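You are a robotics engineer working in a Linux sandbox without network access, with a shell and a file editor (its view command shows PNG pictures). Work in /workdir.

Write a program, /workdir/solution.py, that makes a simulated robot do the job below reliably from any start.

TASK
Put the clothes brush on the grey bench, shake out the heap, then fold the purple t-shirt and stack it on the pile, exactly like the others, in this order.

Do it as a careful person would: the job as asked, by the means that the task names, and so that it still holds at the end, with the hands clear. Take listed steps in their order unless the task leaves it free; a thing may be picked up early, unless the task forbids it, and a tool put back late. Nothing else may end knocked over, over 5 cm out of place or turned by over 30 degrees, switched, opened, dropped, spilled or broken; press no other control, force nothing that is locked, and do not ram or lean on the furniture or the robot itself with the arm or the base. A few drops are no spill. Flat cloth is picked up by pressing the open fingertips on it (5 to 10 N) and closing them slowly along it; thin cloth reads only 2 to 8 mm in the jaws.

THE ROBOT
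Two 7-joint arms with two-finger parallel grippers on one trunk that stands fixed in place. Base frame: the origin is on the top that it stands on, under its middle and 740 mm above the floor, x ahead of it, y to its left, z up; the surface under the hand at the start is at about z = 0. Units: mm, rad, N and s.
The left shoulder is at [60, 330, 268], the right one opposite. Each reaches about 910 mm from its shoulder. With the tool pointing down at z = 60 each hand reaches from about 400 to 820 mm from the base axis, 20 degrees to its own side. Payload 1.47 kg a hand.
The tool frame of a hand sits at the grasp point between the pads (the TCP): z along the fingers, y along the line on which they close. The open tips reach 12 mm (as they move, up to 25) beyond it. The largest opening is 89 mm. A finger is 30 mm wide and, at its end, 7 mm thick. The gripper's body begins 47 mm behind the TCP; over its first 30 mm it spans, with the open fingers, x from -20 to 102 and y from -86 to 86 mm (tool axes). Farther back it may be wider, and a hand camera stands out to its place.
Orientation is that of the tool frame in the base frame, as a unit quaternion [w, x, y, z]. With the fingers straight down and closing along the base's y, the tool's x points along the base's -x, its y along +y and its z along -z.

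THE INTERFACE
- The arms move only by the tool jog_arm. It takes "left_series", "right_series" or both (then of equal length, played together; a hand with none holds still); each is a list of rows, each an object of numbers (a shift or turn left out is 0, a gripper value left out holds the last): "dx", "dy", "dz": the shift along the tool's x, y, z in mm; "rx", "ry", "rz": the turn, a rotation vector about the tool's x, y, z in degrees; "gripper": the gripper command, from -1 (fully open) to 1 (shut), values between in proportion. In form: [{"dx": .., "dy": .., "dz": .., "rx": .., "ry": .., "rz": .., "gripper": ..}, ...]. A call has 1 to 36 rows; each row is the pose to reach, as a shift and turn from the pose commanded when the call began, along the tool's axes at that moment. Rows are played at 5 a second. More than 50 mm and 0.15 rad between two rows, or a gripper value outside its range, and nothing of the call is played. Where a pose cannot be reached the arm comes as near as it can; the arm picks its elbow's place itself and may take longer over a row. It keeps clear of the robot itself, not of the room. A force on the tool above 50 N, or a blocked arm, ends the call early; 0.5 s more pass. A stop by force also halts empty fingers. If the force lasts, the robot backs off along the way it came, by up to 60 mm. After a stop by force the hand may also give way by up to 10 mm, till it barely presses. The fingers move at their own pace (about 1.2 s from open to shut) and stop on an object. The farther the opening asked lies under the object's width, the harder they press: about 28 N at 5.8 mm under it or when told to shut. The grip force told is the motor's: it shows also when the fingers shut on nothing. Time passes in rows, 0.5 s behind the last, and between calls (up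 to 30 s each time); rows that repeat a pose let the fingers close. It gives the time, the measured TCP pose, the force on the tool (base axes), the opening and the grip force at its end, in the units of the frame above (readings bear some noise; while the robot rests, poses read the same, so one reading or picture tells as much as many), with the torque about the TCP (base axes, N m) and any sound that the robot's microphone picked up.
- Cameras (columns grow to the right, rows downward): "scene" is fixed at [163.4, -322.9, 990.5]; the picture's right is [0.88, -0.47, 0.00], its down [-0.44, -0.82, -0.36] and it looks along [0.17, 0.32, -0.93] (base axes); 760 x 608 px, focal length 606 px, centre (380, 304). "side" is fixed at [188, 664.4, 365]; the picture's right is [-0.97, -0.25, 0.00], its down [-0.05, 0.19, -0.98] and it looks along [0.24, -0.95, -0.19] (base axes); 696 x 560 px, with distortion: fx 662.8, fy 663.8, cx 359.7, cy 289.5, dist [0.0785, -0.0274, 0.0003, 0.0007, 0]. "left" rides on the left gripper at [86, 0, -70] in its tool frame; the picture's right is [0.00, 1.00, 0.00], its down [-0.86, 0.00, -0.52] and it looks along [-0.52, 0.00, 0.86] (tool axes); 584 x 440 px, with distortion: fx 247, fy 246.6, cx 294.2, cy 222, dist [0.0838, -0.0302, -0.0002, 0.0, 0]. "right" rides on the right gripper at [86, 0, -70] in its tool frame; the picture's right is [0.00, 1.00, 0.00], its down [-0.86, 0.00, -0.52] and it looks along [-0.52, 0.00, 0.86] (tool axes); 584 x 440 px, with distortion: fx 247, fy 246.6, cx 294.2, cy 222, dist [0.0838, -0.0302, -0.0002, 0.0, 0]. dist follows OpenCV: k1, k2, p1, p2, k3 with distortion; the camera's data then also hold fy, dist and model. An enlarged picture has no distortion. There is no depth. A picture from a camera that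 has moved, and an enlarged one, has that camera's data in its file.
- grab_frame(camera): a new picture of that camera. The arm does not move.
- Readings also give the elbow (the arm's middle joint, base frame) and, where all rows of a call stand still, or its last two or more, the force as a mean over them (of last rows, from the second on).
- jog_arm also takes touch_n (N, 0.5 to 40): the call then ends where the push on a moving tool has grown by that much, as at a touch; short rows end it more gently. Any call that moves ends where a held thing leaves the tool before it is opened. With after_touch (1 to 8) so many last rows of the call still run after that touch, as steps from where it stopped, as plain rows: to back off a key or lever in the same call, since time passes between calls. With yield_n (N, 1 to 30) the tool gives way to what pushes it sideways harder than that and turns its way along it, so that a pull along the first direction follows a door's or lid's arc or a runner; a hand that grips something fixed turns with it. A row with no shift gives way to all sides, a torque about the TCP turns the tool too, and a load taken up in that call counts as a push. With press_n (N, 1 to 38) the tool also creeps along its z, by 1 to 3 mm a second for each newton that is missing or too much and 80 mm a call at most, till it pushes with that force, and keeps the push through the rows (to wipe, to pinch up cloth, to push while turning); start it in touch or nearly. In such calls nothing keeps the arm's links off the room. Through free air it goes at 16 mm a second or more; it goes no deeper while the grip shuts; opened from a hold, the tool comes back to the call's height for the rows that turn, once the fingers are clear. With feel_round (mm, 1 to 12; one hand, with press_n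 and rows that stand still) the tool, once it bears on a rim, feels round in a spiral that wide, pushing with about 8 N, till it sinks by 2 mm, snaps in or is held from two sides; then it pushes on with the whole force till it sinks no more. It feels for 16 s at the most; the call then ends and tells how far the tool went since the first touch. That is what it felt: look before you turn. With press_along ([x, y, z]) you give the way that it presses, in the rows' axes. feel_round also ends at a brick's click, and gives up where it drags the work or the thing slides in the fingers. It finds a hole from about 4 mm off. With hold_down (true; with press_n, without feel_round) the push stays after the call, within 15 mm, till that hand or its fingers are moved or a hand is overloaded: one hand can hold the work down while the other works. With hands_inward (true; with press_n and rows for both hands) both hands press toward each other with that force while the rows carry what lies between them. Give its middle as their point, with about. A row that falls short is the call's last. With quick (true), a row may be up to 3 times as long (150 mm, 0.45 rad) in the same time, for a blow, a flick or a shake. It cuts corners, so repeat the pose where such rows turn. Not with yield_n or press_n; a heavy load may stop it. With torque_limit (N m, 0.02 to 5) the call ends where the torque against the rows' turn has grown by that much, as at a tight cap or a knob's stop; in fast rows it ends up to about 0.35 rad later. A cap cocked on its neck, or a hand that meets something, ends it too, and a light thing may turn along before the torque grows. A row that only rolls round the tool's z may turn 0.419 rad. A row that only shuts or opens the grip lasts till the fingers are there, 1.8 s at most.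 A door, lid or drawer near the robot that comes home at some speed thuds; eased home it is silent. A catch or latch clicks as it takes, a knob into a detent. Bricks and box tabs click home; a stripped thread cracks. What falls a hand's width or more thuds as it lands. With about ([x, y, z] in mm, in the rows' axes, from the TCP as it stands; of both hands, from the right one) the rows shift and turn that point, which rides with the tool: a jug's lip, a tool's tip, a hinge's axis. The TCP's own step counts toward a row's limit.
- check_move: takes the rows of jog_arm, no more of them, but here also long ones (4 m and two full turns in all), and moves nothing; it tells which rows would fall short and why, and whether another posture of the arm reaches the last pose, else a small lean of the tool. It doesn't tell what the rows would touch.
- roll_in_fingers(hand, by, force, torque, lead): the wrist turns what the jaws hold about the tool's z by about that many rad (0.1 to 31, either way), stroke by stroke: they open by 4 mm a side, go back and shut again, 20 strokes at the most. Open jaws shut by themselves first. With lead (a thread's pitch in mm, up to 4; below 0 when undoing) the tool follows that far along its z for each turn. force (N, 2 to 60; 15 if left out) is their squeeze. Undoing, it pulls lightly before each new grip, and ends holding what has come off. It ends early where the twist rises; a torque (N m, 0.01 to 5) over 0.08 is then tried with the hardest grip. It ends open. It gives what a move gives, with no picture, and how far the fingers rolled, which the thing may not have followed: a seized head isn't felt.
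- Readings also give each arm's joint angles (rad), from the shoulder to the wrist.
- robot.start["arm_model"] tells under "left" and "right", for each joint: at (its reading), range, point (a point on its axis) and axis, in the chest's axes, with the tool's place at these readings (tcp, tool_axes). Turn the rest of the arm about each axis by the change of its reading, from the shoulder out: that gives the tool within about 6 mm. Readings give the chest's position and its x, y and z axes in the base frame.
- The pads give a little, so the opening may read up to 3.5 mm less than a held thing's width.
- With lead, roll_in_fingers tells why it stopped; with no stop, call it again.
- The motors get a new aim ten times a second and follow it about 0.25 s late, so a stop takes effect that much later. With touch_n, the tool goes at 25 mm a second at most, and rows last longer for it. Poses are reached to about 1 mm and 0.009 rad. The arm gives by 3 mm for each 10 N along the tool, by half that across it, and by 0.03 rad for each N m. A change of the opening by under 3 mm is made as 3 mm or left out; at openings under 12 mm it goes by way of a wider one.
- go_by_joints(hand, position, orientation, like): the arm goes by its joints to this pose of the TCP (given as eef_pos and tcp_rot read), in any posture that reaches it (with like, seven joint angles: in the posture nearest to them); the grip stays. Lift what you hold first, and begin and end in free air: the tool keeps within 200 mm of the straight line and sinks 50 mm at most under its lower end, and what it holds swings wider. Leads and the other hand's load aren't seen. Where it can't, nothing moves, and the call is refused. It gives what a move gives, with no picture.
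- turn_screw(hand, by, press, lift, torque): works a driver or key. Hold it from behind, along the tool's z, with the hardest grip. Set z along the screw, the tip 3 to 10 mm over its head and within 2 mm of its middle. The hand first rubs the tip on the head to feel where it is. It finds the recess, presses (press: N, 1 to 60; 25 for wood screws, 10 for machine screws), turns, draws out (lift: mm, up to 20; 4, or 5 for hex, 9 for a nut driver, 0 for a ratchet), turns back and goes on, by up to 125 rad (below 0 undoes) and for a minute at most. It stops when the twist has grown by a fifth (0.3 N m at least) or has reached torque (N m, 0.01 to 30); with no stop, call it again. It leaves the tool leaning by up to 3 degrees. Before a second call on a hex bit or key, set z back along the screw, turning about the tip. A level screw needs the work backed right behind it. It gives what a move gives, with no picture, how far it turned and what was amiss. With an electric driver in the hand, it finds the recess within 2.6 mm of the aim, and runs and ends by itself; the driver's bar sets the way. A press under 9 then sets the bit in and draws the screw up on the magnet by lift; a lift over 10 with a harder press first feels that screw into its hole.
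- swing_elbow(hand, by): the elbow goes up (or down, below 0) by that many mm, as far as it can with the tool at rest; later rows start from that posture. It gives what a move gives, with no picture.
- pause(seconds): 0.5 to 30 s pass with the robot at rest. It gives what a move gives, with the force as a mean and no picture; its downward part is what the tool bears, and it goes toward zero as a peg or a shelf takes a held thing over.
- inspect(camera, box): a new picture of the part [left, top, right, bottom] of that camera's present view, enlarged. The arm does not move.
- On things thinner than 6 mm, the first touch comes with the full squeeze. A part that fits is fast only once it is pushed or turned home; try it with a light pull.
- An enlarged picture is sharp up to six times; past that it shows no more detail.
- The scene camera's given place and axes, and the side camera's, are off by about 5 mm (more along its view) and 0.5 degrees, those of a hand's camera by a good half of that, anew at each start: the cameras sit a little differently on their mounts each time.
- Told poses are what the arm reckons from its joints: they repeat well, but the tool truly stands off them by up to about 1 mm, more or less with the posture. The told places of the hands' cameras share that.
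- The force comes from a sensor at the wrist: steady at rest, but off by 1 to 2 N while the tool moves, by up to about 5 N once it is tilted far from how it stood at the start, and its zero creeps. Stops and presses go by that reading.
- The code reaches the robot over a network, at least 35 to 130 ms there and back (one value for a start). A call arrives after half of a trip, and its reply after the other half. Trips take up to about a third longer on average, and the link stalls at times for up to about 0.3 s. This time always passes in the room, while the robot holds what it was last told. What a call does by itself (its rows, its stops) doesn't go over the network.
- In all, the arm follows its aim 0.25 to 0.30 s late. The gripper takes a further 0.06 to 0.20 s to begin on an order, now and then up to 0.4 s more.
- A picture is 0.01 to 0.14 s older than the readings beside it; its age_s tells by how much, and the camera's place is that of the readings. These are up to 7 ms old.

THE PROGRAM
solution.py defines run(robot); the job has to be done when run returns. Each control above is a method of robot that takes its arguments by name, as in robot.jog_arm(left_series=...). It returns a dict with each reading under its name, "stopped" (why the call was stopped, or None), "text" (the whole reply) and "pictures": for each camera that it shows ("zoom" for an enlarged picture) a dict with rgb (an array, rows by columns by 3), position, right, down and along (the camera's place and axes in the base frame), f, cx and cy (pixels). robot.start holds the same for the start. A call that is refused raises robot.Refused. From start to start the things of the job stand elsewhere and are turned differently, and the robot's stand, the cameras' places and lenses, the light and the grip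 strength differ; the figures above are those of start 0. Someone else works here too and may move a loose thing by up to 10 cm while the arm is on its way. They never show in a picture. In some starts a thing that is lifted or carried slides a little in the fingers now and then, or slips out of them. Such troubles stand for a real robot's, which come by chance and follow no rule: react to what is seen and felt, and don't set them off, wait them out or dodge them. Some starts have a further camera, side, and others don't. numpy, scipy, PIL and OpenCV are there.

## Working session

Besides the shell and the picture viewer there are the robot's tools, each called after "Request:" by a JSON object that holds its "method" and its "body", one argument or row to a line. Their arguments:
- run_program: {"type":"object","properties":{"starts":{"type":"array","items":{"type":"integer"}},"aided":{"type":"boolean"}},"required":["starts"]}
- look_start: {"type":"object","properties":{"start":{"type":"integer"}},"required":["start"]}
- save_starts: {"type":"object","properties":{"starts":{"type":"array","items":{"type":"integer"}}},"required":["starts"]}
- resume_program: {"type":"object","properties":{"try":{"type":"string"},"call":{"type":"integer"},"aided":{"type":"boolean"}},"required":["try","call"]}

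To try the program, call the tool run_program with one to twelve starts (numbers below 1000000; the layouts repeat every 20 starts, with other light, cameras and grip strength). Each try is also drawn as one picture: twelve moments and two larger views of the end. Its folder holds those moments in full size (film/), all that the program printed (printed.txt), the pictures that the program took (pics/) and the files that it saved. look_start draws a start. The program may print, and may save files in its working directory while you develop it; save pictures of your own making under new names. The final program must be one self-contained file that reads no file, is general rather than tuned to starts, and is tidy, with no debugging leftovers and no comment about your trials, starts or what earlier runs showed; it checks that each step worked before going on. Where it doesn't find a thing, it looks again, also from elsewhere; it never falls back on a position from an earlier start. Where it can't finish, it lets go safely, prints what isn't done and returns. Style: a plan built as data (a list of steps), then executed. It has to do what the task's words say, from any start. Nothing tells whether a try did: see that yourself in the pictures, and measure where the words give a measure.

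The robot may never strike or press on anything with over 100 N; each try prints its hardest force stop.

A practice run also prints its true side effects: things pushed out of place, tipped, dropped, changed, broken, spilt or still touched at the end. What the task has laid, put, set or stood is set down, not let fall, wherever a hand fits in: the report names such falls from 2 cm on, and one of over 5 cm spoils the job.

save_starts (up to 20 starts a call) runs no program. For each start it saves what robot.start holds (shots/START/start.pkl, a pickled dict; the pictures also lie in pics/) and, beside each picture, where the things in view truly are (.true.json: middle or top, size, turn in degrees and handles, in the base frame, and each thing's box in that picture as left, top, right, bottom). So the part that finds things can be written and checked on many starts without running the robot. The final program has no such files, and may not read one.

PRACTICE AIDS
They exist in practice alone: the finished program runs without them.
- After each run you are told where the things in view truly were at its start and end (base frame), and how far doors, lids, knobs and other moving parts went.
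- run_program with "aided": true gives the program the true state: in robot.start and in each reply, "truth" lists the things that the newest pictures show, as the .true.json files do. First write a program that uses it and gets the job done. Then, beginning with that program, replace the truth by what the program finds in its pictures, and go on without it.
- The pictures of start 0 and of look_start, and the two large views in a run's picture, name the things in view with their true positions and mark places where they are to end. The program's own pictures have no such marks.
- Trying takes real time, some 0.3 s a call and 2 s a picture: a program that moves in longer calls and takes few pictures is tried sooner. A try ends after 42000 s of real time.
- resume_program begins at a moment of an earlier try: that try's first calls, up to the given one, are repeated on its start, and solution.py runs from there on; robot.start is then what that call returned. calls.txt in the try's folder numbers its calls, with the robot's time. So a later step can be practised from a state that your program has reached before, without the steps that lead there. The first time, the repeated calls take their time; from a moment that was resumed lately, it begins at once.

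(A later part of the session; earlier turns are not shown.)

```bash
cd /workdir && cat dev/p2.py dev/p3.py
```

```text
# ---------------------------------------------------------------- seeing
# The hand cameras' pictures are laid onto a level plane: row and column of that map are x and y.

CELL = 2.5
MAP_ORIGIN = np.array([-200.0, -1100.0])
MAP = np.stack(np.meshgrid(np.arange(MAP_ORIGIN[0], 850, CELL), np.arange(MAP_ORIGIN[1], 950, CELL), indexing="ij"), -1)
COLOURS = {                     # log(red / green) and log(blue / green), less those of the bench
    "bench": (0.01, -0.01), "shirt": (0.13, 0.48), "pile": (0.39, 0.22), "tray": (-0.38, 0.29),
    "board": (0.24, -0.39), "brush": (0.36, -0.32), "rag": (0.75, -1.05)}
FINGER_IN_PICTURE = np.array([  # one open finger and half the gripper, in focal lengths from the middle
    [0.55, 0.14], [0.37, 0.14], [0.32, 0.40], [0.48, 0.74], [0.0, 0.74], [0.0, 1.0], [1.3, 1.0], [1.25, 0.84], [0.93, 0.55]])


def disc(diameter):
    size = 2 * round(diameter / CELL / 2) + 1
    return cv2.getStructuringElement(cv2.MORPH_ELLIPSE, (size, size))


def opened(mask, diameter):
    return cv2.morphologyEx(mask.astype(np.uint8), cv2.MORPH_OPEN, disc(diameter)) > 0


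def closed(mask, diameter):
    return cv2.morphologyEx(mask.astype(np.uint8), cv2.MORPH_CLOSE, disc(diameter)) > 0


def grown(mask, by):
    return cv2.dilate(mask.astype(np.uint8), disc(2 * by)) > 0


def area(mask):
    return np.count_nonzero(mask) * CELL ** 2


def to_cells(points):
    """Places as the (column, row) pairs that OpenCV draws with."""
    return np.round((np.asarray(points) - MAP_ORIGIN) / CELL)[..., ::-1].astype(np.int32)


def value_at(layer, points):
    cells = np.clip(to_cells(points), 0, [layer.shape[1] - 1, layer.shape[0] - 1])
    return layer[cells[..., 1], cells[..., 0]]


def filled(outline):
    return cv2.fillPoly(np.zeros(MAP.shape[:2], np.uint8), [to_cells(outline)], 1) > 0


def outlines(mask):
    """The outer outlines of a mask's patches, the largest first."""
    found, _ = cv2.findContours(mask.astype(np.uint8), cv2.RETR_EXTERNAL, cv2.CHAIN_APPROX_NONE)
    return [MAP_ORIGIN + CELL * line[:, 0, ::-1] for line in sorted(found, key=cv2.contourArea, reverse=True)]


def box_round(points, near_angle=None):
    """The rectangle that fits an outline best, along its longer side or the side nearest a given angle."""
    def spread(angle):
        local = turned(points, -angle)
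        low, high = np.percentile(local, [4, 96], axis=0)
        return np.minimum(np.abs(np.minimum(local - low, high - local).min(axis=1)), 12).mean(), angle, low, high
    _, angle, low, high = min((spread(angle) for angle in np.arange(-45, 45, 0.5)), key=lambda fit: fit[0])
    middle, size = turned((low + high) / 2, angle), high - low
    crosswise = size[1] > size[0] if near_angle is None else abs(wrap(angle - near_angle, 0, 180)) > 45
    if crosswise:
        angle, size = angle + 90, size[::-1]
    return Box(middle, tuple(size), wrap(angle, near_angle or 0.0, 180))


def project(picture, points):
    """The pixels of points in a picture, and their place in focal lengths from its middle."""
    offset = (points - picture["position"]).astype(np.float32)
    depth = np.maximum(offset @ np.float32(picture["along"]), 1)
    x, y = offset @ np.float32(picture["right"]) / depth, offset @ np.float32(picture["down"]) / depth
    k1, k2 = picture.get("dist", (0, 0))[:2]
    square = np.minimum(x * x + y * y, 2.6)
    scale = 1 + k1 * square + k2 * square * square
    return (np.float32(picture["cx"] + picture["f"] * scale * x),
            np.float32(picture["cy"] + picture.get("fy", picture["f"]) * scale * y))


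class View:
    """Hand camera pictures seen from above, as if everything lay at one height, or at those of a map.

    The top of a heap seems to lie beside it; carve keeps only what all pictures show as shirt.
    """

    def __init__(self, pictures, z, room, carve=False):
        self.room = room
        on_bench = room.beyond(MAP) < 0 if room else True
        points = np.dstack([MAP, np.full(MAP.shape[:2], z)])
        layers, weights = [], []
        for picture in pictures:
            u, v = project(picture, points)
            colour = np.log(cv2.GaussianBlur(picture["rgb"].astype(np.float32), (0, 0), 0.7) + 2)
            layer = cv2.remap(colour, u, v, cv2.INTER_LINEAR)
            free = cv2.remap(self.unmasked(picture), u, v, cv2.INTER_NEAREST) > 0
            free &= ~self.behind(picture.get("links", ()), np.asarray(picture["position"]), np.min(z))
            weight = free / length(points - picture["position"])
            layers.append(layer - self.bench_colour(layer[weight * on_bench > 0.8 * np.max(weight * on_bench)]))
            blue = layers[-1][..., 2] - layers[-1][..., 1]
            weights.append(weight * np.where(carve & (np.abs(blue) < 0.12), 10, 1))
        best = np.argmax(weights, axis=0)
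        colour = np.take_along_axis(np.array(layers), best[None, :, :, None], axis=0)[0]
        self.seen = np.max(weights, axis=0) > 0
        self.light = colour[..., 1]
        self.tint = colour[..., [0, 2]] - colour[..., [1]]
        self.kind = np.argmin([self.unlike(np.float32(tint)) for tint in COLOURS.values()], axis=0)

    def unlike(self, tint):
        """The distance from a colour, which a camera may show somewhat paler or stronger."""
        strength = np.clip(self.tint @ tint / (tint @ tint), 0.8, 1.3)
        return length(self.tint - strength[..., None] * tint)

    @staticmethod
    def unmasked(picture):
        free = np.ones(picture["rgb"].shape[:2], np.uint8)
        for side in (1, -1):
            corners = FINGER_IN_PICTURE * [side, 1] * picture["f"] + [picture["cx"], picture["cy"]]
            cv2.fillPoly(free, [corners.astype(np.int32)], 0)
        return free

    @staticmethod
    def behind(links, eye, z):
        """Where the arms' links, given as points along them, hide the plane."""
        hidden = np.zeros(MAP.shape[:2], np.uint8)
        for point in links:
            if point[2] < eye[2] - 60:
                scale = (eye[2] - z) / (eye[2] - point[2])
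                centre = eye[:2] + scale * (point[:2] - eye[:2])
                cv2.circle(hidden, to_cells(centre).tolist(), round(55 * scale / CELL), 1, -1)
        return hidden > 0

    @staticmethod
    def bench_colour(samples):
        """The bench is the commonest grey among the brighter samples."""
        samples = samples[samples[:, 1] > np.percentile(samples[:, 1], 25)][::5]
        tint = samples[:, [0, 2]] - samples[:, [1]]
        grey = np.array([0.02, -0.08])
        for radius in (0.22, 0.14, 0.08):
            distance = length(tint - grey)
            near = distance <= max(radius, np.percentile(distance, 3))
            grey = np.median(tint[near], axis=0)
        return np.median(samples[near, 1]) + np.float32([grey[0], 0, grey[1]])

    def mask(self, colour):
        """Where a colour is seen, on the bench or over one of its open edges."""
        walled = (MAP[..., 0] > self.room.back + 15) | (MAP[..., 1] < self.room.right)
        return self.seen & (self.kind == list(COLOURS).index(colour)) & ~walled & (self.room.beyond(MAP) < 100)


def find_room(view):
    """The bench ends in a dark seam at the back wall, and in a change of colour at either side."""
    x, y = MAP[:, 0, 0], MAP[0, :, 1]
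    ahead = np.abs(y) < 330
    rows = np.nonzero((x > 560) & (view.seen[:, ahead].mean(axis=1) > 0.7))[0]
    back = x[rows[np.argmin([np.median(view.light[row, ahead & view.seen[row]]) for row in rows])]] - 10
    band = (x > back - 260) & (x < back - 40)
    layers = cv2.GaussianBlur(np.dstack([view.light, view.tint]), (0, 0), 1.5)
    slope = (np.gradient(layers, axis=1) * ~grown(~view.seen, 12)[..., None])[band].mean(axis=0)
    edge = length(slope) * (np.abs(y - 20) > 250)
    trials = np.arange(-400, 250, CELL)
    score = sum(np.interp(trials + side * BENCH_SIZE[1] / 2, y, edge, 0, 0) for side in (1, -1))
    middle = trials[np.argmax(score)]
    return Room(back - BENCH_SIZE[0], back, middle - BENCH_SIZE[1] / 2, middle + BENCH_SIZE[1] / 2)


def find_box(view, colour, size, tolerance):
    """The patch of a colour whose rectangle is most like the given size, or None."""
    mask = opened(closed(view.mask(colour), 8), min(28, size[1] / 2))
    boxes = []
    for line in outlines(mask)[:4]:
        if len(line) * CELL > size[0]:
            boxes.append(box_round(line[~value_at(grown(~view.seen, 6), line)] if len(line) > 200 else line))
    best = min(boxes, key=lambda box: np.abs(np.subtract(box.size, size)).max(), default=None)
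    return best if best and np.abs(np.subtract(best.size, size)).max() < tolerance else None


def patch_middle(view, colour, otherwise):
    patches = outlines(opened(view.mask(colour), 20))
    return (patches[0].min(axis=0) + patches[0].max(axis=0)) / 2 if patches else otherwise


# ---------------------------------------------------------------- the shirt
# Places on the shirt are (down from the back of the neck, out from its middle line).

HALF_PATTERN = np.array([(-5, 0), (-17, 72), (2, 90), (44, 203), (154, 367), (276, 285), (255, 243), (652, 240)], float)
PATTERN = np.vstack([HALF_PATTERN, HALF_PATTERN[:0:-1] * [1, -1]])
LANDMARKS = {                   # where to pinch, the way into the cloth there, and how far off a hold may be
    "hem": ((623, 211), -135, 85), "shoulder": ((66, 190), -22, 85), "sleeve": ((170, 332), -78, 110)}
FOLD_ENDS = np.array([(52.0, 154.0), (626.0, 144.0)])       # where to pinch for a side fold: shoulder and hem
SLEEVE_GRIPS = np.array([(146, 310), (138, 295), (128, 280), (120, 266), (130, 252), (150, 248)], float)
HEM_GRIPS = np.array([(625, 212), (618, 204), (605, 200), (595, 190)], float)
PRINT = Box(np.array([208.0, 0.0]), (120.0, 220.0), 0.0)
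STEP = 8.0                      # between the points of an outline


def along_outline(line, smooth=0.0):
    """Even points along a closed line, and their outward normals."""
    ring = np.vstack([line, line[:1]])
    run = np.concatenate([[0], np.cumsum(length(np.diff(ring, axis=0)))])
    marks = np.arange(0, run[-1], STEP)

    def at(shift):
        return np.column_stack([np.interp(marks + shift, run, axis, period=run[-1]) for axis in ring.T])
    tangent = at(5 + smooth) - at(-5 - smooth)
    winding = np.sign(cv2.contourArea(line.astype(np.float32), True))
    return at(0), turned(tangent / np.maximum(length(tangent), 1e-6)[:, None], -90 * winding)


def depth_map(mask):
    """The distance from a mask's edge: above zero inside it, below zero outside."""
    inside, outside = (cv2.distanceTransform(part.astype(np.uint8), cv2.DIST_L2, 5) for part in (mask, ~mask))
    return CELL * (inside - outside)


SEAM, SEAM_NORMALS = along_outline(PATTERN)
PATTERN_DEPTH = depth_map(filled(PATTERN))
FABRIC = MAP[::8, ::8][PATTERN_DEPTH[::8, ::8] > 0]
FABRIC_CELL = (8 * CELL) ** 2


@dataclass
class Placement:
    """Where the flat pattern lies; sign is -1 for a part that lies turned over."""
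    origin: np.ndarray
    angle: float
    sign: int = 1

    def turn(self, vectors):
        return turned(np.asarray(vectors) * [1, self.sign], self.angle)

    def place(self, points):
        return self.origin + self.turn(points)

    def on_shirt(self, places):
        return turned(np.asarray(places) - self.origin, -self.angle) * [1, self.sign]


@dataclass
class Hold:
    """How the shirt was last laid: the ends of the held line, as it would lie with no slack."""
    ends: np.ndarray
    trail: np.ndarray           # from that line toward the rest of the shirt
    slack: float                # how far short of that line the hands let go

    def depth(self, places):
        return (np.asarray(places) - self.ends[0]) @ self.trail

    def mirrored(self, places):
        return places - 2 * self.depth(places)[..., None] * self.trail

    def flap(self, main):
        """The placement of what hung on the other side of the line."""
        return Placement(self.mirrored(main.origin), 2 * bearing(self.trail) + 180 - main.angle, -main.sign)


class Shirt:
    """The shirt as a view shows it."""

    def __init__(self, view):
        lines = outlines(closed(opened(view.mask("shirt"), 6), 12))
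        if not lines or area(filled(lines[0])) < 6000:
            raise Trouble("the purple t-shirt is not in sight")
        self.view = view
        self.mask = filled(lines[0])
        self.depth = depth_map(self.mask)
        self.points = MAP[::2, ::2][self.mask[::2, ::2]]
        edge, normals = along_outline(lines[0], smooth=4)
        true_edge = ~value_at(grown(~view.seen, 10), edge)
        self.hidden = STEP * np.count_nonzero(~true_edge)
        self.edge, self.normals = edge[true_edge], normals[true_edge]
        self.tree = cKDTree(np.hstack([self.edge, 25 * self.normals]))
        self.print = self.printed()

    def tip(self, toward):
        """The farthest point in a direction, the way into the cloth from there, and the area around it."""
        reach = self.points @ toward
        tip = self.points[reach > reach.max() - 4].mean(axis=0)
        near = self.points[length(self.points - tip) < 60]
        return tip, bearing(near.mean(axis=0) - tip), len(near) * (2 * CELL) ** 2

    def inside(self, place, depth):
        """The point nearest to a place that lies so deep within the outline."""
        deep = self.points[value_at(self.depth, self.points) >= min(depth, self.depth.max() - 5)]
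        return deep[np.argmin(length(deep - place))]

    def folded(self, near_angle):
        """The rectangle round the folded shirt, along the line midway between its sides."""
        box = box_round(self.edge, near_angle)
        local, outward_across = box.local(self.edge), self.normals @ direction(box.angle + 90)
        sides = [local[(side * outward_across > 0.85) & (side * local[:, 1] > box.size[1] / 4)] for side in (1, -1)]
        if min(map(len, sides)) < 12:
            raise Trouble("the folded shirt has no straight sides")
        angle = box.angle + math.degrees(np.mean([np.polyfit(*side.T, 1)[0] for side in sides]))
        low, high = np.percentile(turned(self.edge, -angle), [1, 99], axis=0)
        return Box(turned((low + high) / 2, angle), tuple(high - low), angle)

    def printed(self):
        """The places of the dark print, which is on the front."""
        light = cv2.GaussianBlur(self.view.light, (0, 0), 1.0)
        around = cv2.morphologyEx(np.where(self.mask, light, -9).astype(np.float32), cv2.MORPH_CLOSE, disc(70))
        blue = cv2.GaussianBlur(self.view.tint[..., 1], (0, 0), 1.5)
        dark = (around - light > 0.27) & (blue < 0.85 * np.median(blue[self.mask]))
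        return MAP[opened(dark & (self.depth > 5) & self.view.seen, 18)]

    def gaps(self, placement):
        """How far each point of the pattern's edge is from a like piece of outline, and from which."""
        return self.tree.query(np.hstack([placement.place(SEAM), 25 * placement.turn(SEAM_NORMALS)]))

    def settle(self, placement, weights, scales=(30, 22, 16, 12, 10, 10)):
        """Draw the weighted part of the pattern's edge onto the outline."""
        for scale in scales:
            gap, index = self.gaps(placement)
            weight = weights * np.exp(-(gap / scale) ** 2 / 2)
            points, normals = placement.place(SEAM), self.normals[index]
            centre = np.average(points, axis=0, weights=weights + 1e-9)
            slopes = np.column_stack([normals, (turned(points - centre, 90) * normals).sum(axis=1) / 200])
            errors = ((self.edge[index] - points) * normals).sum(axis=1)
            shift = np.linalg.solve((slopes.T * weight) @ slopes + np.eye(3), (slopes.T * weight) @ errors)
            angle = math.degrees(shift[2] / 200)
            placement = Placement(centre + shift[:2] + turned(placement.origin - centre, angle),
                                  placement.angle + angle, placement.sign)
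        return placement

    def guesses(self, count=48):
        """Placements for which many pieces of the outline vote."""
        found = []
        for angle in range(0, 360, 4):
            outer, inner = np.nonzero(self.normals @ turned(SEAM_NORMALS, angle).T > 0.96)
            origins = self.edge[outer] - turned(SEAM, angle)[inner]
            votes, xs, ys = np.histogram2d(*origins.T, bins=[np.arange(-400, 1200, 12), np.arange(-1200, 1400, 12)])
            votes = cv2.GaussianBlur(votes, (0, 0), 1.0)
            rows, columns = np.nonzero(votes == cv2.dilate(votes, np.ones((7, 7))))
            for peak in np.argsort(-votes[rows, columns])[:4]:
                found.append((votes[rows[peak], columns[peak]], Placement(np.array([xs[rows[peak]], ys[columns[peak]]]) + 6.0, angle)))
        chosen = []
        for _, guess in sorted(found, key=lambda item: -item[0]):
            if len(chosen) < count and all(length(guess.place(FOLD_ENDS) - other.place(FOLD_ENDS)).max() > 60 for other in chosen):
                chosen.append(guess)
        return chosen


class Fit:
    """The pattern, folded along the line by which it was held, laid over the shirt's outline."""

    def __init__(self, shirt, hold, guess):
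        self.shirt, self.hold = shirt, hold
        self.main = shirt.settle(guess, self.flat(guess))
        self.flap = shirt.settle(hold.flap(self.main), self.flat(hold.flap(self.main)), scales=(25, 18, 12, 10))
        self.main, self.flap = sorted((self.main, self.flap), key=lambda part: -np.sum(hold.depth(part.place(FABRIC)) > 0))
        self.held = self.main.on_shirt(hold.ends)
        matched = np.zeros(len(shirt.edge))
        missing, covered = 0.0, np.zeros(len(shirt.points[::16]), bool)
        for part in (self.main, self.flap):
            gap, index = shirt.gaps(part)
            np.maximum.at(matched, index, self.flat(part) * np.exp(-(gap / 9) ** 2 / 2))
            fabric = part.place(FABRIC)
            fabric = fabric[(hold.depth(fabric) > hold.slack + 30) & value_at(shirt.view.seen, fabric)]
            missing += np.clip(-value_at(shirt.depth, fabric) / 25, 0, 1).sum() * FABRIC_CELL
            covered |= value_at(PATTERN_DEPTH, part.on_shirt(shirt.points[::16])) > -12
        extra = np.count_nonzero(~covered & (hold.depth(shirt.points[::16]) > 2 * hold.slack + 30)) * FABRIC_CELL
        inset = value_at(PATTERN_DEPTH, self.held)
        astray = np.maximum(np.abs(inset - 20) - 35, 0).sum()
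        misprinted = np.all([PRINT.distance(part.on_shirt(shirt.print)) > 25 for part in (self.main, self.flap)], axis=0)
        misprinted &= hold.depth(shirt.print) > 2 * hold.slack + 30
        self.score = STEP * matched.sum() - (missing / 2 + extra) / 80 - 3 * astray - area(misprinted) / 10

    @classmethod
    def best(cls, shirt, hold):
        return max((cls(shirt, hold, guess) for guess in shirt.guesses()), key=lambda fit: fit.score)

    def flat(self, part):
        """Which points of the pattern's edge lie clear of the held line in this part."""
        return (self.hold.depth(part.place(SEAM)) > self.hold.slack + 15).astype(float)

    def locate(self, point, spread=130, share=0.55):
        """The placement around a point of the shirt, if the outline bears it out there."""
        part = self.main if self.hold.depth(self.main.place(point)) > 0 else self.flap
        away = length(SEAM - point)
        local = self.shirt.settle(part, self.flat(part) * np.exp(-(away / spread) ** 2 / 2))
        borne_out = np.mean(self.shirt.gaps(local)[0][away < 80] < 15) > share
        return local if borne_out and value_at(self.shirt.depth, local.place(point)) > 10 else None

    def spots(self):
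        """The landmarks that can be pinched: (name, side) -> place, way into the cloth, and doubt."""
        spots = {}
        for (name, (point, inward, tolerance)), side in itertools.product(LANDMARKS.items(), (1, -1)):
            point = np.multiply(point, [1, side])
            off = length(self.held - point)
            if off.min() < tolerance:
                end = self.hold.ends[np.argmin(off)] + self.hold.slack * self.hold.trail
                place = self.shirt.inside(end, 16)
                near = self.shirt.points[length(self.shirt.points - place) < 70]
                spots[name, side] = place, bearing(near.mean(axis=0) - place), off.min() / 100
            elif local := self.locate(point):
                other = self.flap if local.sign == self.main.sign else self.main
                overlap = value_at(PATTERN_DEPTH, other.on_shirt(local.place(point))) > -10
                spots[name, side] = local.place(point), bearing(local.turn(direction(inward * side))), 1.0 * overlap
        return spots

    def free_side(self):
        """The side of the shirt away from the held line, if that line runs down the other side."""
        side = -np.sign(self.held[:, 1].mean())
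        lengthwise = abs(self.hold.trail @ direction(self.main.angle)) < 0.4
        return side if lengthwise and -side * self.held[:, 1].mean() > 90 else None

    def fold_ends(self):
        """The shoulder and hem ends of the free side's fold line, if the shirt lies spread with its hem to the right."""
        if not self.free_side():
            return None
        points = FOLD_ENDS * [1, self.free_side()]
        parts = [self.locate(point, spread=170, share=0.42) for point in points]
        if not all(parts):
            return None
        ends = np.array([part.place(point) for part, point in zip(parts, points)])
        return ends if -45 < ends[0, 1] - ends[1, 1] - length(points[1] - points[0]) < 30 else None

    def face_up(self):
        return area(PRINT.distance(self.main.on_shirt(self.shirt.print)) < 20) > 450
```

```bash
cd /workdir && sed -n 1,330p dev/p4.py
```

```text
# ---------------------------------------------------------------- the job

BRUSH_SIZE, BRUSH_HEIGHT = (122.0, 42.0), 30.0
TRAY_SIZE, TRAY_HEIGHT = (310.0, 230.0), 50.0
PILE_SEEN, PILE_HEIGHT = (340.0, 276.0), 44.0       # the pile's top, short of the collar's points
PACKET = (362.0, 280.0)                             # the folded shirt
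PINCH_OPENING = 60.0
PLEAT = 20.0                    # a fold comes to lie so far beyond the fingertips that laid it
HANG_X = 235.0                  # the shirt hangs clear of the arms' feet here
COLLAR_Y = 260.0                # the right hand still reaches the collar here
SCOOP = dict(hem_bite=38.0, hem_thick=7.0, hem_slant=9.0, bite=52.0, thick=14.0, slant=24.0, force=4.0, inset=33.0, short=48.0, arc=145.0, end_slant=18.0, early=15.0)


class Job:
    def __init__(self, robot):
        self.robot = robot
        self.arms = Arms(robot)
        self.room = self.pile = self.lane = self.hem_y = None
        self.tray_place = self.tray_home = None
        self.hold = self.fit = self.corner = self.seen = self.strip = self.packet = None
        self.face_up = False        # known from an earlier sight of the print, which a flap may hide

    # ------------------------------------------------------------ looking

    def picture(self, hand):
        """A picture by a hand's camera, with points along the links that may stand in its way."""
        reply = self.robot.grab_frame(camera=hand)
        links = []
        for arm in HANDS:
            position, turn = self.arms.tcp(arm)
            joints = [SHOULDER[arm] * [1, 1, 0], SHOULDER[arm], self.arms.now[arm + "_elbow"], position - turn.apply([0, 0, 247])]
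            for start, end in itertools.pairwise(joints + [position] * (arm != hand)):
                links += list(np.linspace(start, end, 8))
        return {**reply["pictures"][hand], "links": links}

    def look(self, places, z=340.0, heading=None):
        """Pictures from above a place for each hand named."""
        paths = {}
        for hand, place in places.items():
            facing = outward(hand, place) if heading is None else heading
            offset = place - 84 * direction(facing) - SHOULDER[hand][:2]
            place = SHOULDER[hand][:2] + np.clip(length(offset) + 34, 340, 700) * direction(bearing(offset))
            paths[hand] = [{"z": max(self.arms.pose(hand)[2], min(z, 200))},
                           {"place": place, "z": z, "heading": facing, "lean": 22, **UPRIGHT, "opening": WIDE_OPEN}]
        self.arms.move(paths)
        return [self.picture(hand) for hand in places]

    def rest(self, *hands):
        """Move hands up and aside, out of the other one's way."""
        places = {"left": np.array([270.0, 590.0]), "right": np.array([300.0, max(-560.0, self.room.right + 160)])}
        self.arms.move({hand: [{"z": max(self.arms.pose(hand)[2], 160)},
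                               {"place": places[hand], "z": 310, "heading": outward(hand, places[hand]), **UPRIGHT, "opening": WIDE_OPEN}]
                        for hand in hands})

    def work_with(self, hand):
        self.rest(*(other for other in HANDS if other != hand))
        return hand

    def find(self, what, hand, near, size, heights, tolerance=28):
        """Find a thing by its colour and size, from above a place and else from around it."""
        for shift in ((0, 0), (20, 20), (-70, 70), (70, -70), (0, 150)):
            pictures = self.look({hand: near + shift})
            for top, lies_there in heights:
                view = View(pictures, top - 2, self.room)
                box = find_box(view, what, size, tolerance)
                if box and lies_there(box.middle):
                    return box, top
            near = patch_middle(view, what, near) if size[1] > 100 else near
        raise Trouble(f"the {what} is not in sight")

    def on_pile(self, place):
        return self.pile.distance(place) < 0

    def floor(self, place):
        return PILE_HEIGHT * self.on_pile(place)

    def see_shirt(self, z=5.0, heaped=False):
        """Look over the whole lane with both hands; again from elsewhere if a part was hidden."""
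        middle, pictures = np.array([self.room.back - 220, self.hem_y + 335]), []
        for shift, apart in (([0, 0], 190), ([-130, 0], 260), ([-60, -260], 190)):
            pictures += self.look({hand: middle + shift + [0, SIDE[hand] * apart] for hand in HANDS}, heading=0)
            if heaped and len(pictures) < 4:
                continue
            view = View(pictures, z, self.room, carve=heaped)
            if area(opened(view.mask("shirt"), 20)) > 15000 and Shirt(view).hidden < 60:
                break
        return Shirt(view)

    def find_pile(self, near):
        top, _ = self.find("pile", self.work_with("right"), near, PILE_SEEN, [(PILE_HEIGHT, lambda _: True)])
        self.pile = Box(top.at(8), PACKET, top.angle)

    def survey(self):
        for hand in sorted(HANDS, key=lambda hand: -SIDE[hand] * self.arms.pose(hand)[1]):
            pose = np.array([415, 20 + 350 * SIDE[hand], 375, 0, 24, 0, 0.0])
            self.arms.unwind(hand, pose[:3], orientation(hand, pose))
        pictures = [self.picture(hand) for hand in HANDS]
        self.room = self.arms.room = find_room(View(pictures, 0.0, None))
        view = View(pictures, 0.0, self.room)
        ends = {"pile": self.room.right + 350, "tray": self.room.left - 200}
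        rough = {what: patch_middle(view, what, np.array([self.room.back - 350, y])) for what, y in ends.items()}
        self.find_pile(rough["pile"])
        self.tray_place = rough["tray"]
        self.lane = (self.pile.corners()[:, 1].max() + 10, self.room.left - 5)
        self.hem_y = max(self.lane[0] + 22, min(-130, self.room.left - 650))

    # ------------------------------------------------------------ the brush and the tray

    def grasp(self, hand, place, heading, z, opening, width):
        """Take a rigid thing from above."""
        self.arms.move({hand: [{"place": place, "z": max(z + 130, 220), "heading": heading, **UPRIGHT, "opening": opening},
                               {"z": z + 45, "speed": STEADY}]}, speed=STEADY)
        if not self.arms.move({hand: [{"z": z}]}, speed=5, touch_n=6):
            self.arms.move({hand: [{"opening": 0}, {}, {}]}, speed=SLOW)
            if width[0] < self.arms.gap(hand) < width[1]:
                self.arms.holding.add(hand)
                return
        self.arms.move({hand: [{"opening": opening}, {}, {"z": z + 120}]}, speed=STEADY)
        raise Trouble("the fingers did not close on the thing")

    def set_down(self, hand, z, opening):
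        """Lower what the hand holds till it stands, at about z, and let go."""
        self.arms.move({hand: [{"z": min(z + 18, self.arms.pose(hand)[2])}]}, speed=SLOW)
        self.arms.move({hand: [{"z": max(z - 20, 3)}]}, speed=3, touch_n=2)
        self.arms.move({hand: [{"opening": opening}, {}, {}, {"z": z + 110}]}, speed=SLOW)

    def find_brush(self, near):
        return self.find("brush", "right", near, BRUSH_SIZE,
                         [(PILE_HEIGHT + BRUSH_HEIGHT, self.on_pile), (BRUSH_HEIGHT, lambda _: True)], tolerance=22)

    def free_place(self):
        """A clear place for the brush, right of the pile, and its heading there."""
        view = View(self.look({"right": np.array([self.room.back - 230, max(self.pile.middle[1] - 230, self.room.right + 140)])}), 0.0, self.room)
        bare = opened(view.mask("bench"), 6)
        clearance = depth_map(closed(bare, 10) & (MAP[..., 0] < self.room.back) & (self.pile.distance(MAP) > 20))
        options = []
        for x, y, axis in itertools.product(np.arange(250, self.room.back - 90, 15),
                                            np.arange(self.room.right + 60, self.pile.middle[1] - 120, 15), (0, 45, 90, 135)):
            place = np.array([x, y])
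            room = value_at(clearance, place + np.outer([-45, 0, 45], direction(axis))).min()
            options.append((min(room, 75) - self.pile.distance(place) / 10, room, place, heading_along("right", place, axis)))
        for _, room, place, heading in sorted(options, key=lambda option: -option[0]):
            if room > 40 and self.room.strain("right", place, heading) == 0:
                return place, heading
        raise Trouble("the bench has no free place for the brush")

    def put_brush_on_bench(self):
        place, heading = self.free_place()
        brush, top = self.find_brush(self.pile.at(0, 70))
        z = top - BRUSH_HEIGHT + 6
        self.grasp("right", brush.middle, heading_along("right", brush.middle, brush.angle), z, 80, (26, 50))
        self.arms.move({"right": [{"z": PILE_HEIGHT + 24}, {"place": place, "heading": heading}]}, speed=SLOW)
        self.set_down("right", 6, 66)
        brush, top = self.find_brush(place)
        if top > BRUSH_HEIGHT or brush.middle[1] > self.pile.middle[1] or self.pile.distance(brush.corners()).min() < 5:
            raise Trouble("the brush does not lie clear of the pile")

    def parking_side(self):
        return 1 if self.room.left > 660 else -1

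    def find_tray(self):
        hand = self.work_with("left" if self.tray_place[1] > -100 else "right")
        tray, _ = self.find("tray", hand, self.tray_place, TRAY_SIZE,
                            [(PILE_HEIGHT + TRAY_HEIGHT, self.on_pile), (TRAY_HEIGHT, lambda _: True)])
        return Box(tray.middle, TRAY_SIZE, wrap(tray.angle, 45 * self.parking_side(), 180))

    def tray_grip(self, tray, goal):
        """The strain, the hand, the wall and the turn for carrying the tray by the middle of a long wall."""
        options = []
        for hand, side, half_turn in itertools.product(HANDS, (1, -1), (0, 180)):
            wall = side * (TRAY_SIZE[1] / 2 - 4)
            strain = sum(self.room.strain(hand, box.at(0, wall), box.angle + half_turn, z=60) for box in (tray, goal))
            options.append((strain - SIDE[hand] * side + half_turn / 90, hand, wall, half_turn))
        return min(options)

    def carry_tray(self, tray, goal):
        """The way leads round the foot of the arm that carries, and high over the shirt."""
        _, hand, wall, half_turn = self.tray_grip(tray, goal)
        foot, path = SHOULDER[self.work_with(hand)][:2], []
        ends = [(outward(hand, box.middle), length(box.middle - foot), box.angle, 230 if box.middle[0] > 280 else 120) for box in (tray, goal)]
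        for around, radius, angle, z in np.linspace(*ends, 7):
            middle = np.clip(foot + radius * direction(around), [-200, self.room.right + 210], [self.room.back - 210, 1000])
            path.append({"place": Box(middle, TRAY_SIZE, angle).at(0, wall), "z": z, "heading": angle + half_turn})
        path[0]["place"], path[-1]["place"] = tray.at(0, wall), goal.at(0, wall)
        self.grasp(hand, path[0]["place"], path[0]["heading"], self.floor(tray.middle) + 16, 45, (0.8, 8))
        self.arms.move({hand: [{"z": self.floor(tray.middle) + 50, "speed": SLOW}, *path]}, speed=40)
        self.set_down(hand, self.floor(goal.middle) + 16, 45)
        self.tray_place = goal.middle

    def bring_tray(self, tray, goal, relay):
        """Move the tray till it stands at the goal; by way of a relay place if no hand reaches both."""
        for _ in range(4):
            if length(tray.middle - goal.middle) < 20 and abs(tray.angle - goal.angle) < 10:
                return
            stops = [stop for stop in (goal, relay) if self.tray_grip(tray, stop)[0] < math.inf]
            if not stops:
                break
            self.carry_tray(tray, stops[0])
            tray = self.find_tray()
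        raise Trouble("the tray does not get to its place")

    def park_tray(self):
        """The shirt needs the tray's place too, so the tray waits beside the foot of an arm."""
        tray, side = self.find_tray(), self.parking_side()
        self.tray_home = self.tray_home or tray
        wall = np.array([[TRAY_SIZE[1] / 2, 590 * side + along] for along in np.linspace(-155, 155, 12)])
        x = next((x for x in np.arange(30.0, -10.0, -5.0) if self.pile.distance(wall + [x, 0]).min() > 45), -10.0)
        self.bring_tray(tray, Box(np.array([x, 590.0 * side]), TRAY_SIZE, 90.0 * side), Box(self.pile.at(0, 10), TRAY_SIZE, self.pile.angle))

    def return_tray(self):
        relay = Box(np.array([self.room.back - 330, max(self.lane[0] + 170, 0)]), TRAY_SIZE, 0.0)
        self.bring_tray(self.find_tray(), self.tray_home, relay)

    # ------------------------------------------------------------ handling cloth

    def easiest(self, hand, place, axis, freedom=90):
        """The strain and heading of the best pinch at a place, with the jaws closing about across an axis."""
        options = []
        for off in sorted(range(-freedom, freedom + 1, 15), key=abs):
            heading = heading_along(hand, place, axis + off)
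            options.append((self.room.strain(hand, place, heading) + abs(off) / 3, heading))
        return min(options)

    def pinch(self, spots, top=5.0):
        """Press the open fingertips on the cloth and close them along it. spots: hand -> (place, heading)."""
        if any(self.room.strain(hand, *spot) == math.inf for hand, spot in spots.items()):
            raise Trouble("the place to pinch is out of reach")
        self.arms.move({hand: [{"place": place, "z": top + 130, "heading": heading, **UPRIGHT, "opening": PINCH_OPENING}]
                        for hand, (place, heading) in spots.items()})
        self.arms.move(dict.fromkeys(spots, [{"z": top + 4}]), speed=STEADY)
        self.arms.move({hand: [{}, {"opening": 0}, {}] for hand in spots}, speed=STEADY, press_n=6)
        self.check_caught(spots)

    def check_caught(self, hands):
        if min(map(self.arms.gap, hands)) < 1.2:
            raise Trouble("the fingers caught no cloth")
        self.arms.holding |= set(hands)

    def scoop_poses(self, hand, place, inward, bite, thickness, steepest):
        """The inner finger rests on the cloth at a place, while the outer one slides up to it along the bench."""
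        gaps = np.arange(min(bite + 20, 86), 15.0, -6.0)
        slant = np.minimum(np.arcsin(thickness / (gaps + FINGER)), math.radians(steepest))
        beyond = np.interp(gaps, *FINGER_REACH) - TIP
        back = gaps / 2 * np.cos(slant) + beyond * np.sin(slant)
        z = (gaps / 2 + FINGER) * np.sin(slant) + beyond * np.cos(slant)
        ways = sorted(itertools.product(range(-30, 31, 10), range(0, 37, 6)), key=lambda way: abs(way[0]) + way[1])
        for off, tilt in ways:
            heading = wrap(inward + off - 90, 0, 180)
            side = np.sign(wrap(inward + off - heading))
            poses = np.column_stack([place - np.outer(back, direction(inward + off)), z + tilt / 4,
                                     np.tile([heading, 0, tilt], (len(gaps), 1)), side * np.degrees(slant), gaps])
            if np.min(self.room.margins(hand, poses)) >= 0:
                return poses
        raise Trouble("the place to scoop is out of reach")

    def scoop(self, box, end, bite, thickness, steepest):
        """Take all the layers at an end of the folded shirt; a pinch from above would get only the top ones."""
        spots, inward = self.end_spots(box, end, bite), box.angle + 90 + 90 * end
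        poses = {hand: self.scoop_poses(hand, place, inward, bite, thickness, steepest) for hand, place in spots.items()}
        paths = {hand: [{name: pose[index] for name, index in Arms.POSE.items()} for pose in poses[hand]] for hand in poses}
        self.arms.move({hand: [{**path[0], "z": 135}] for hand, path in paths.items()})
        self.arms.move({hand: [{"z": path[0]["z"] + 6}] for hand, path in paths.items()}, speed=STEADY)
        self.arms.move({hand: [{}] * 5 for hand in paths}, speed=STEADY, press_n=SCOOP["force"])
        for hand, path in paths.items():
            offset = self.arms.pose(hand)[2] - path[0]["z"]
            for waypoint in path:
                waypoint["z"] += min(offset, 1.5)
        self.arms.move({hand: [*path[1:], {"opening": 0, "z": path[-1]["z"] + 2}, {}, {}] for hand, path in paths.items()}, speed=STEADY)
        self.check_caught(spots)

    def lay(self, start, end, slope_from, low, width=None):
        """Let what hangs from the bar come down at 45 degrees between two places, and let go of it."""
        run = length(end - start)
        slope = min(run, slope_from - low)
        width = width or self.arms.bar()[5]
        self.arms.carry([{"place": start, "z": slope_from},
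                         {"place": start + (end - start) * slope / run, "z": slope_from - slope},
                         {"place": end, "z": low, "width": width, "speed": SLOW}, {},
                         {"opening": 36}, {}, {"z": low + 90}])

    @staticmethod
    def smoothing_release(place, z, toward):
        """Waypoints that open the hands and stroke the end of the cloth over as they leave."""
        return [{"place": place, "z": z, "speed": SLOW}, {}, {"opening": 30}, {},
                {"place": place + 25 * direction(toward), "z": z + 22, "speed": SLOW}, {"z": z + 100, "slant": 0}]

    def note_hold(self, middle, width, trail, slack=0.0):
        trail = np.array([trail, 0.0])
        self.face_up = False
        self.hold = Hold(middle - slack * trail + np.outer([1, -1], [0, width / 2]), trail, slack)

    def nearest_x(self, ys):
        """The least x at which both hands work at ease, at the given y of each."""
        for x in np.arange(190.0, 300.0, 5.0):
            if all(self.room.strain(hand, np.array([x, y]), 90) < math.inf for hand, y in zip(HANDS, ys)):
                return x
        return HANG_X

    # ------------------------------------------------------------ shaking out

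    def pinch_edge(self, angles):
        """Take the shirt by the most pointed bit of its edge, in one of some directions. Returns whether it is a corner."""
        shirt = self.see_shirt(z=10, heaped=True)
        options = []
        for angle in angles:
            tip, inward, bulk = shirt.tip(direction(angle))
            strain, heading = self.easiest("left", tip + 28 * direction(inward), inward)
            options.append((bulk / 100 + strain / 2 + 40 * (abs(self.pile.distance(tip)) < 70), angle, tip, inward, heading, bulk))
        _, _, tip, inward, heading, bulk = min(options)
        self.rest("right")
        try:
            self.pinch({"left": (tip + 28 * direction(inward), heading)}, top=self.floor(tip) + 10)
        except Trouble:
            self.arms.move({"left": [{"z": 150, "opening": PINCH_OPENING}]})
            self.pinch({"left": (tip + 70 * direction(inward), heading)}, top=self.floor(tip) + 15)
            return False
        return bulk < 3600 and area(shirt.mask) > 110000

    def shake_and_trail(self, high, low):
        """Shake the shirt in the left hand, and lower it along the bench, so that its lowest end lies apart."""
        start = np.array([min(270.0, self.room.back - 410), max(self.lane[0] + 110, -150.0)])
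        end = np.array([370.0, min(start[1] + high - low, self.room.left - 150)])
        half_way = np.array([start[0], (start[1] + end[1]) / 2])
        up, down = {"z": high}, {"z": high - 110}
        self.arms.move({"left": [{"place": start + [20, 60], "z": 500, "heading": outward("left", start)}, {"place": start, **up},
                                 down, down, up, up, down, down, up, up, up, {"z": high - 40, "speed": 55},
                                 {"place": half_way, "z": (high + low) / 2 - 30, "speed": 55},
                                 {"place": end, "z": low, "heading": outward("left", end), "speed": 55}]})
```

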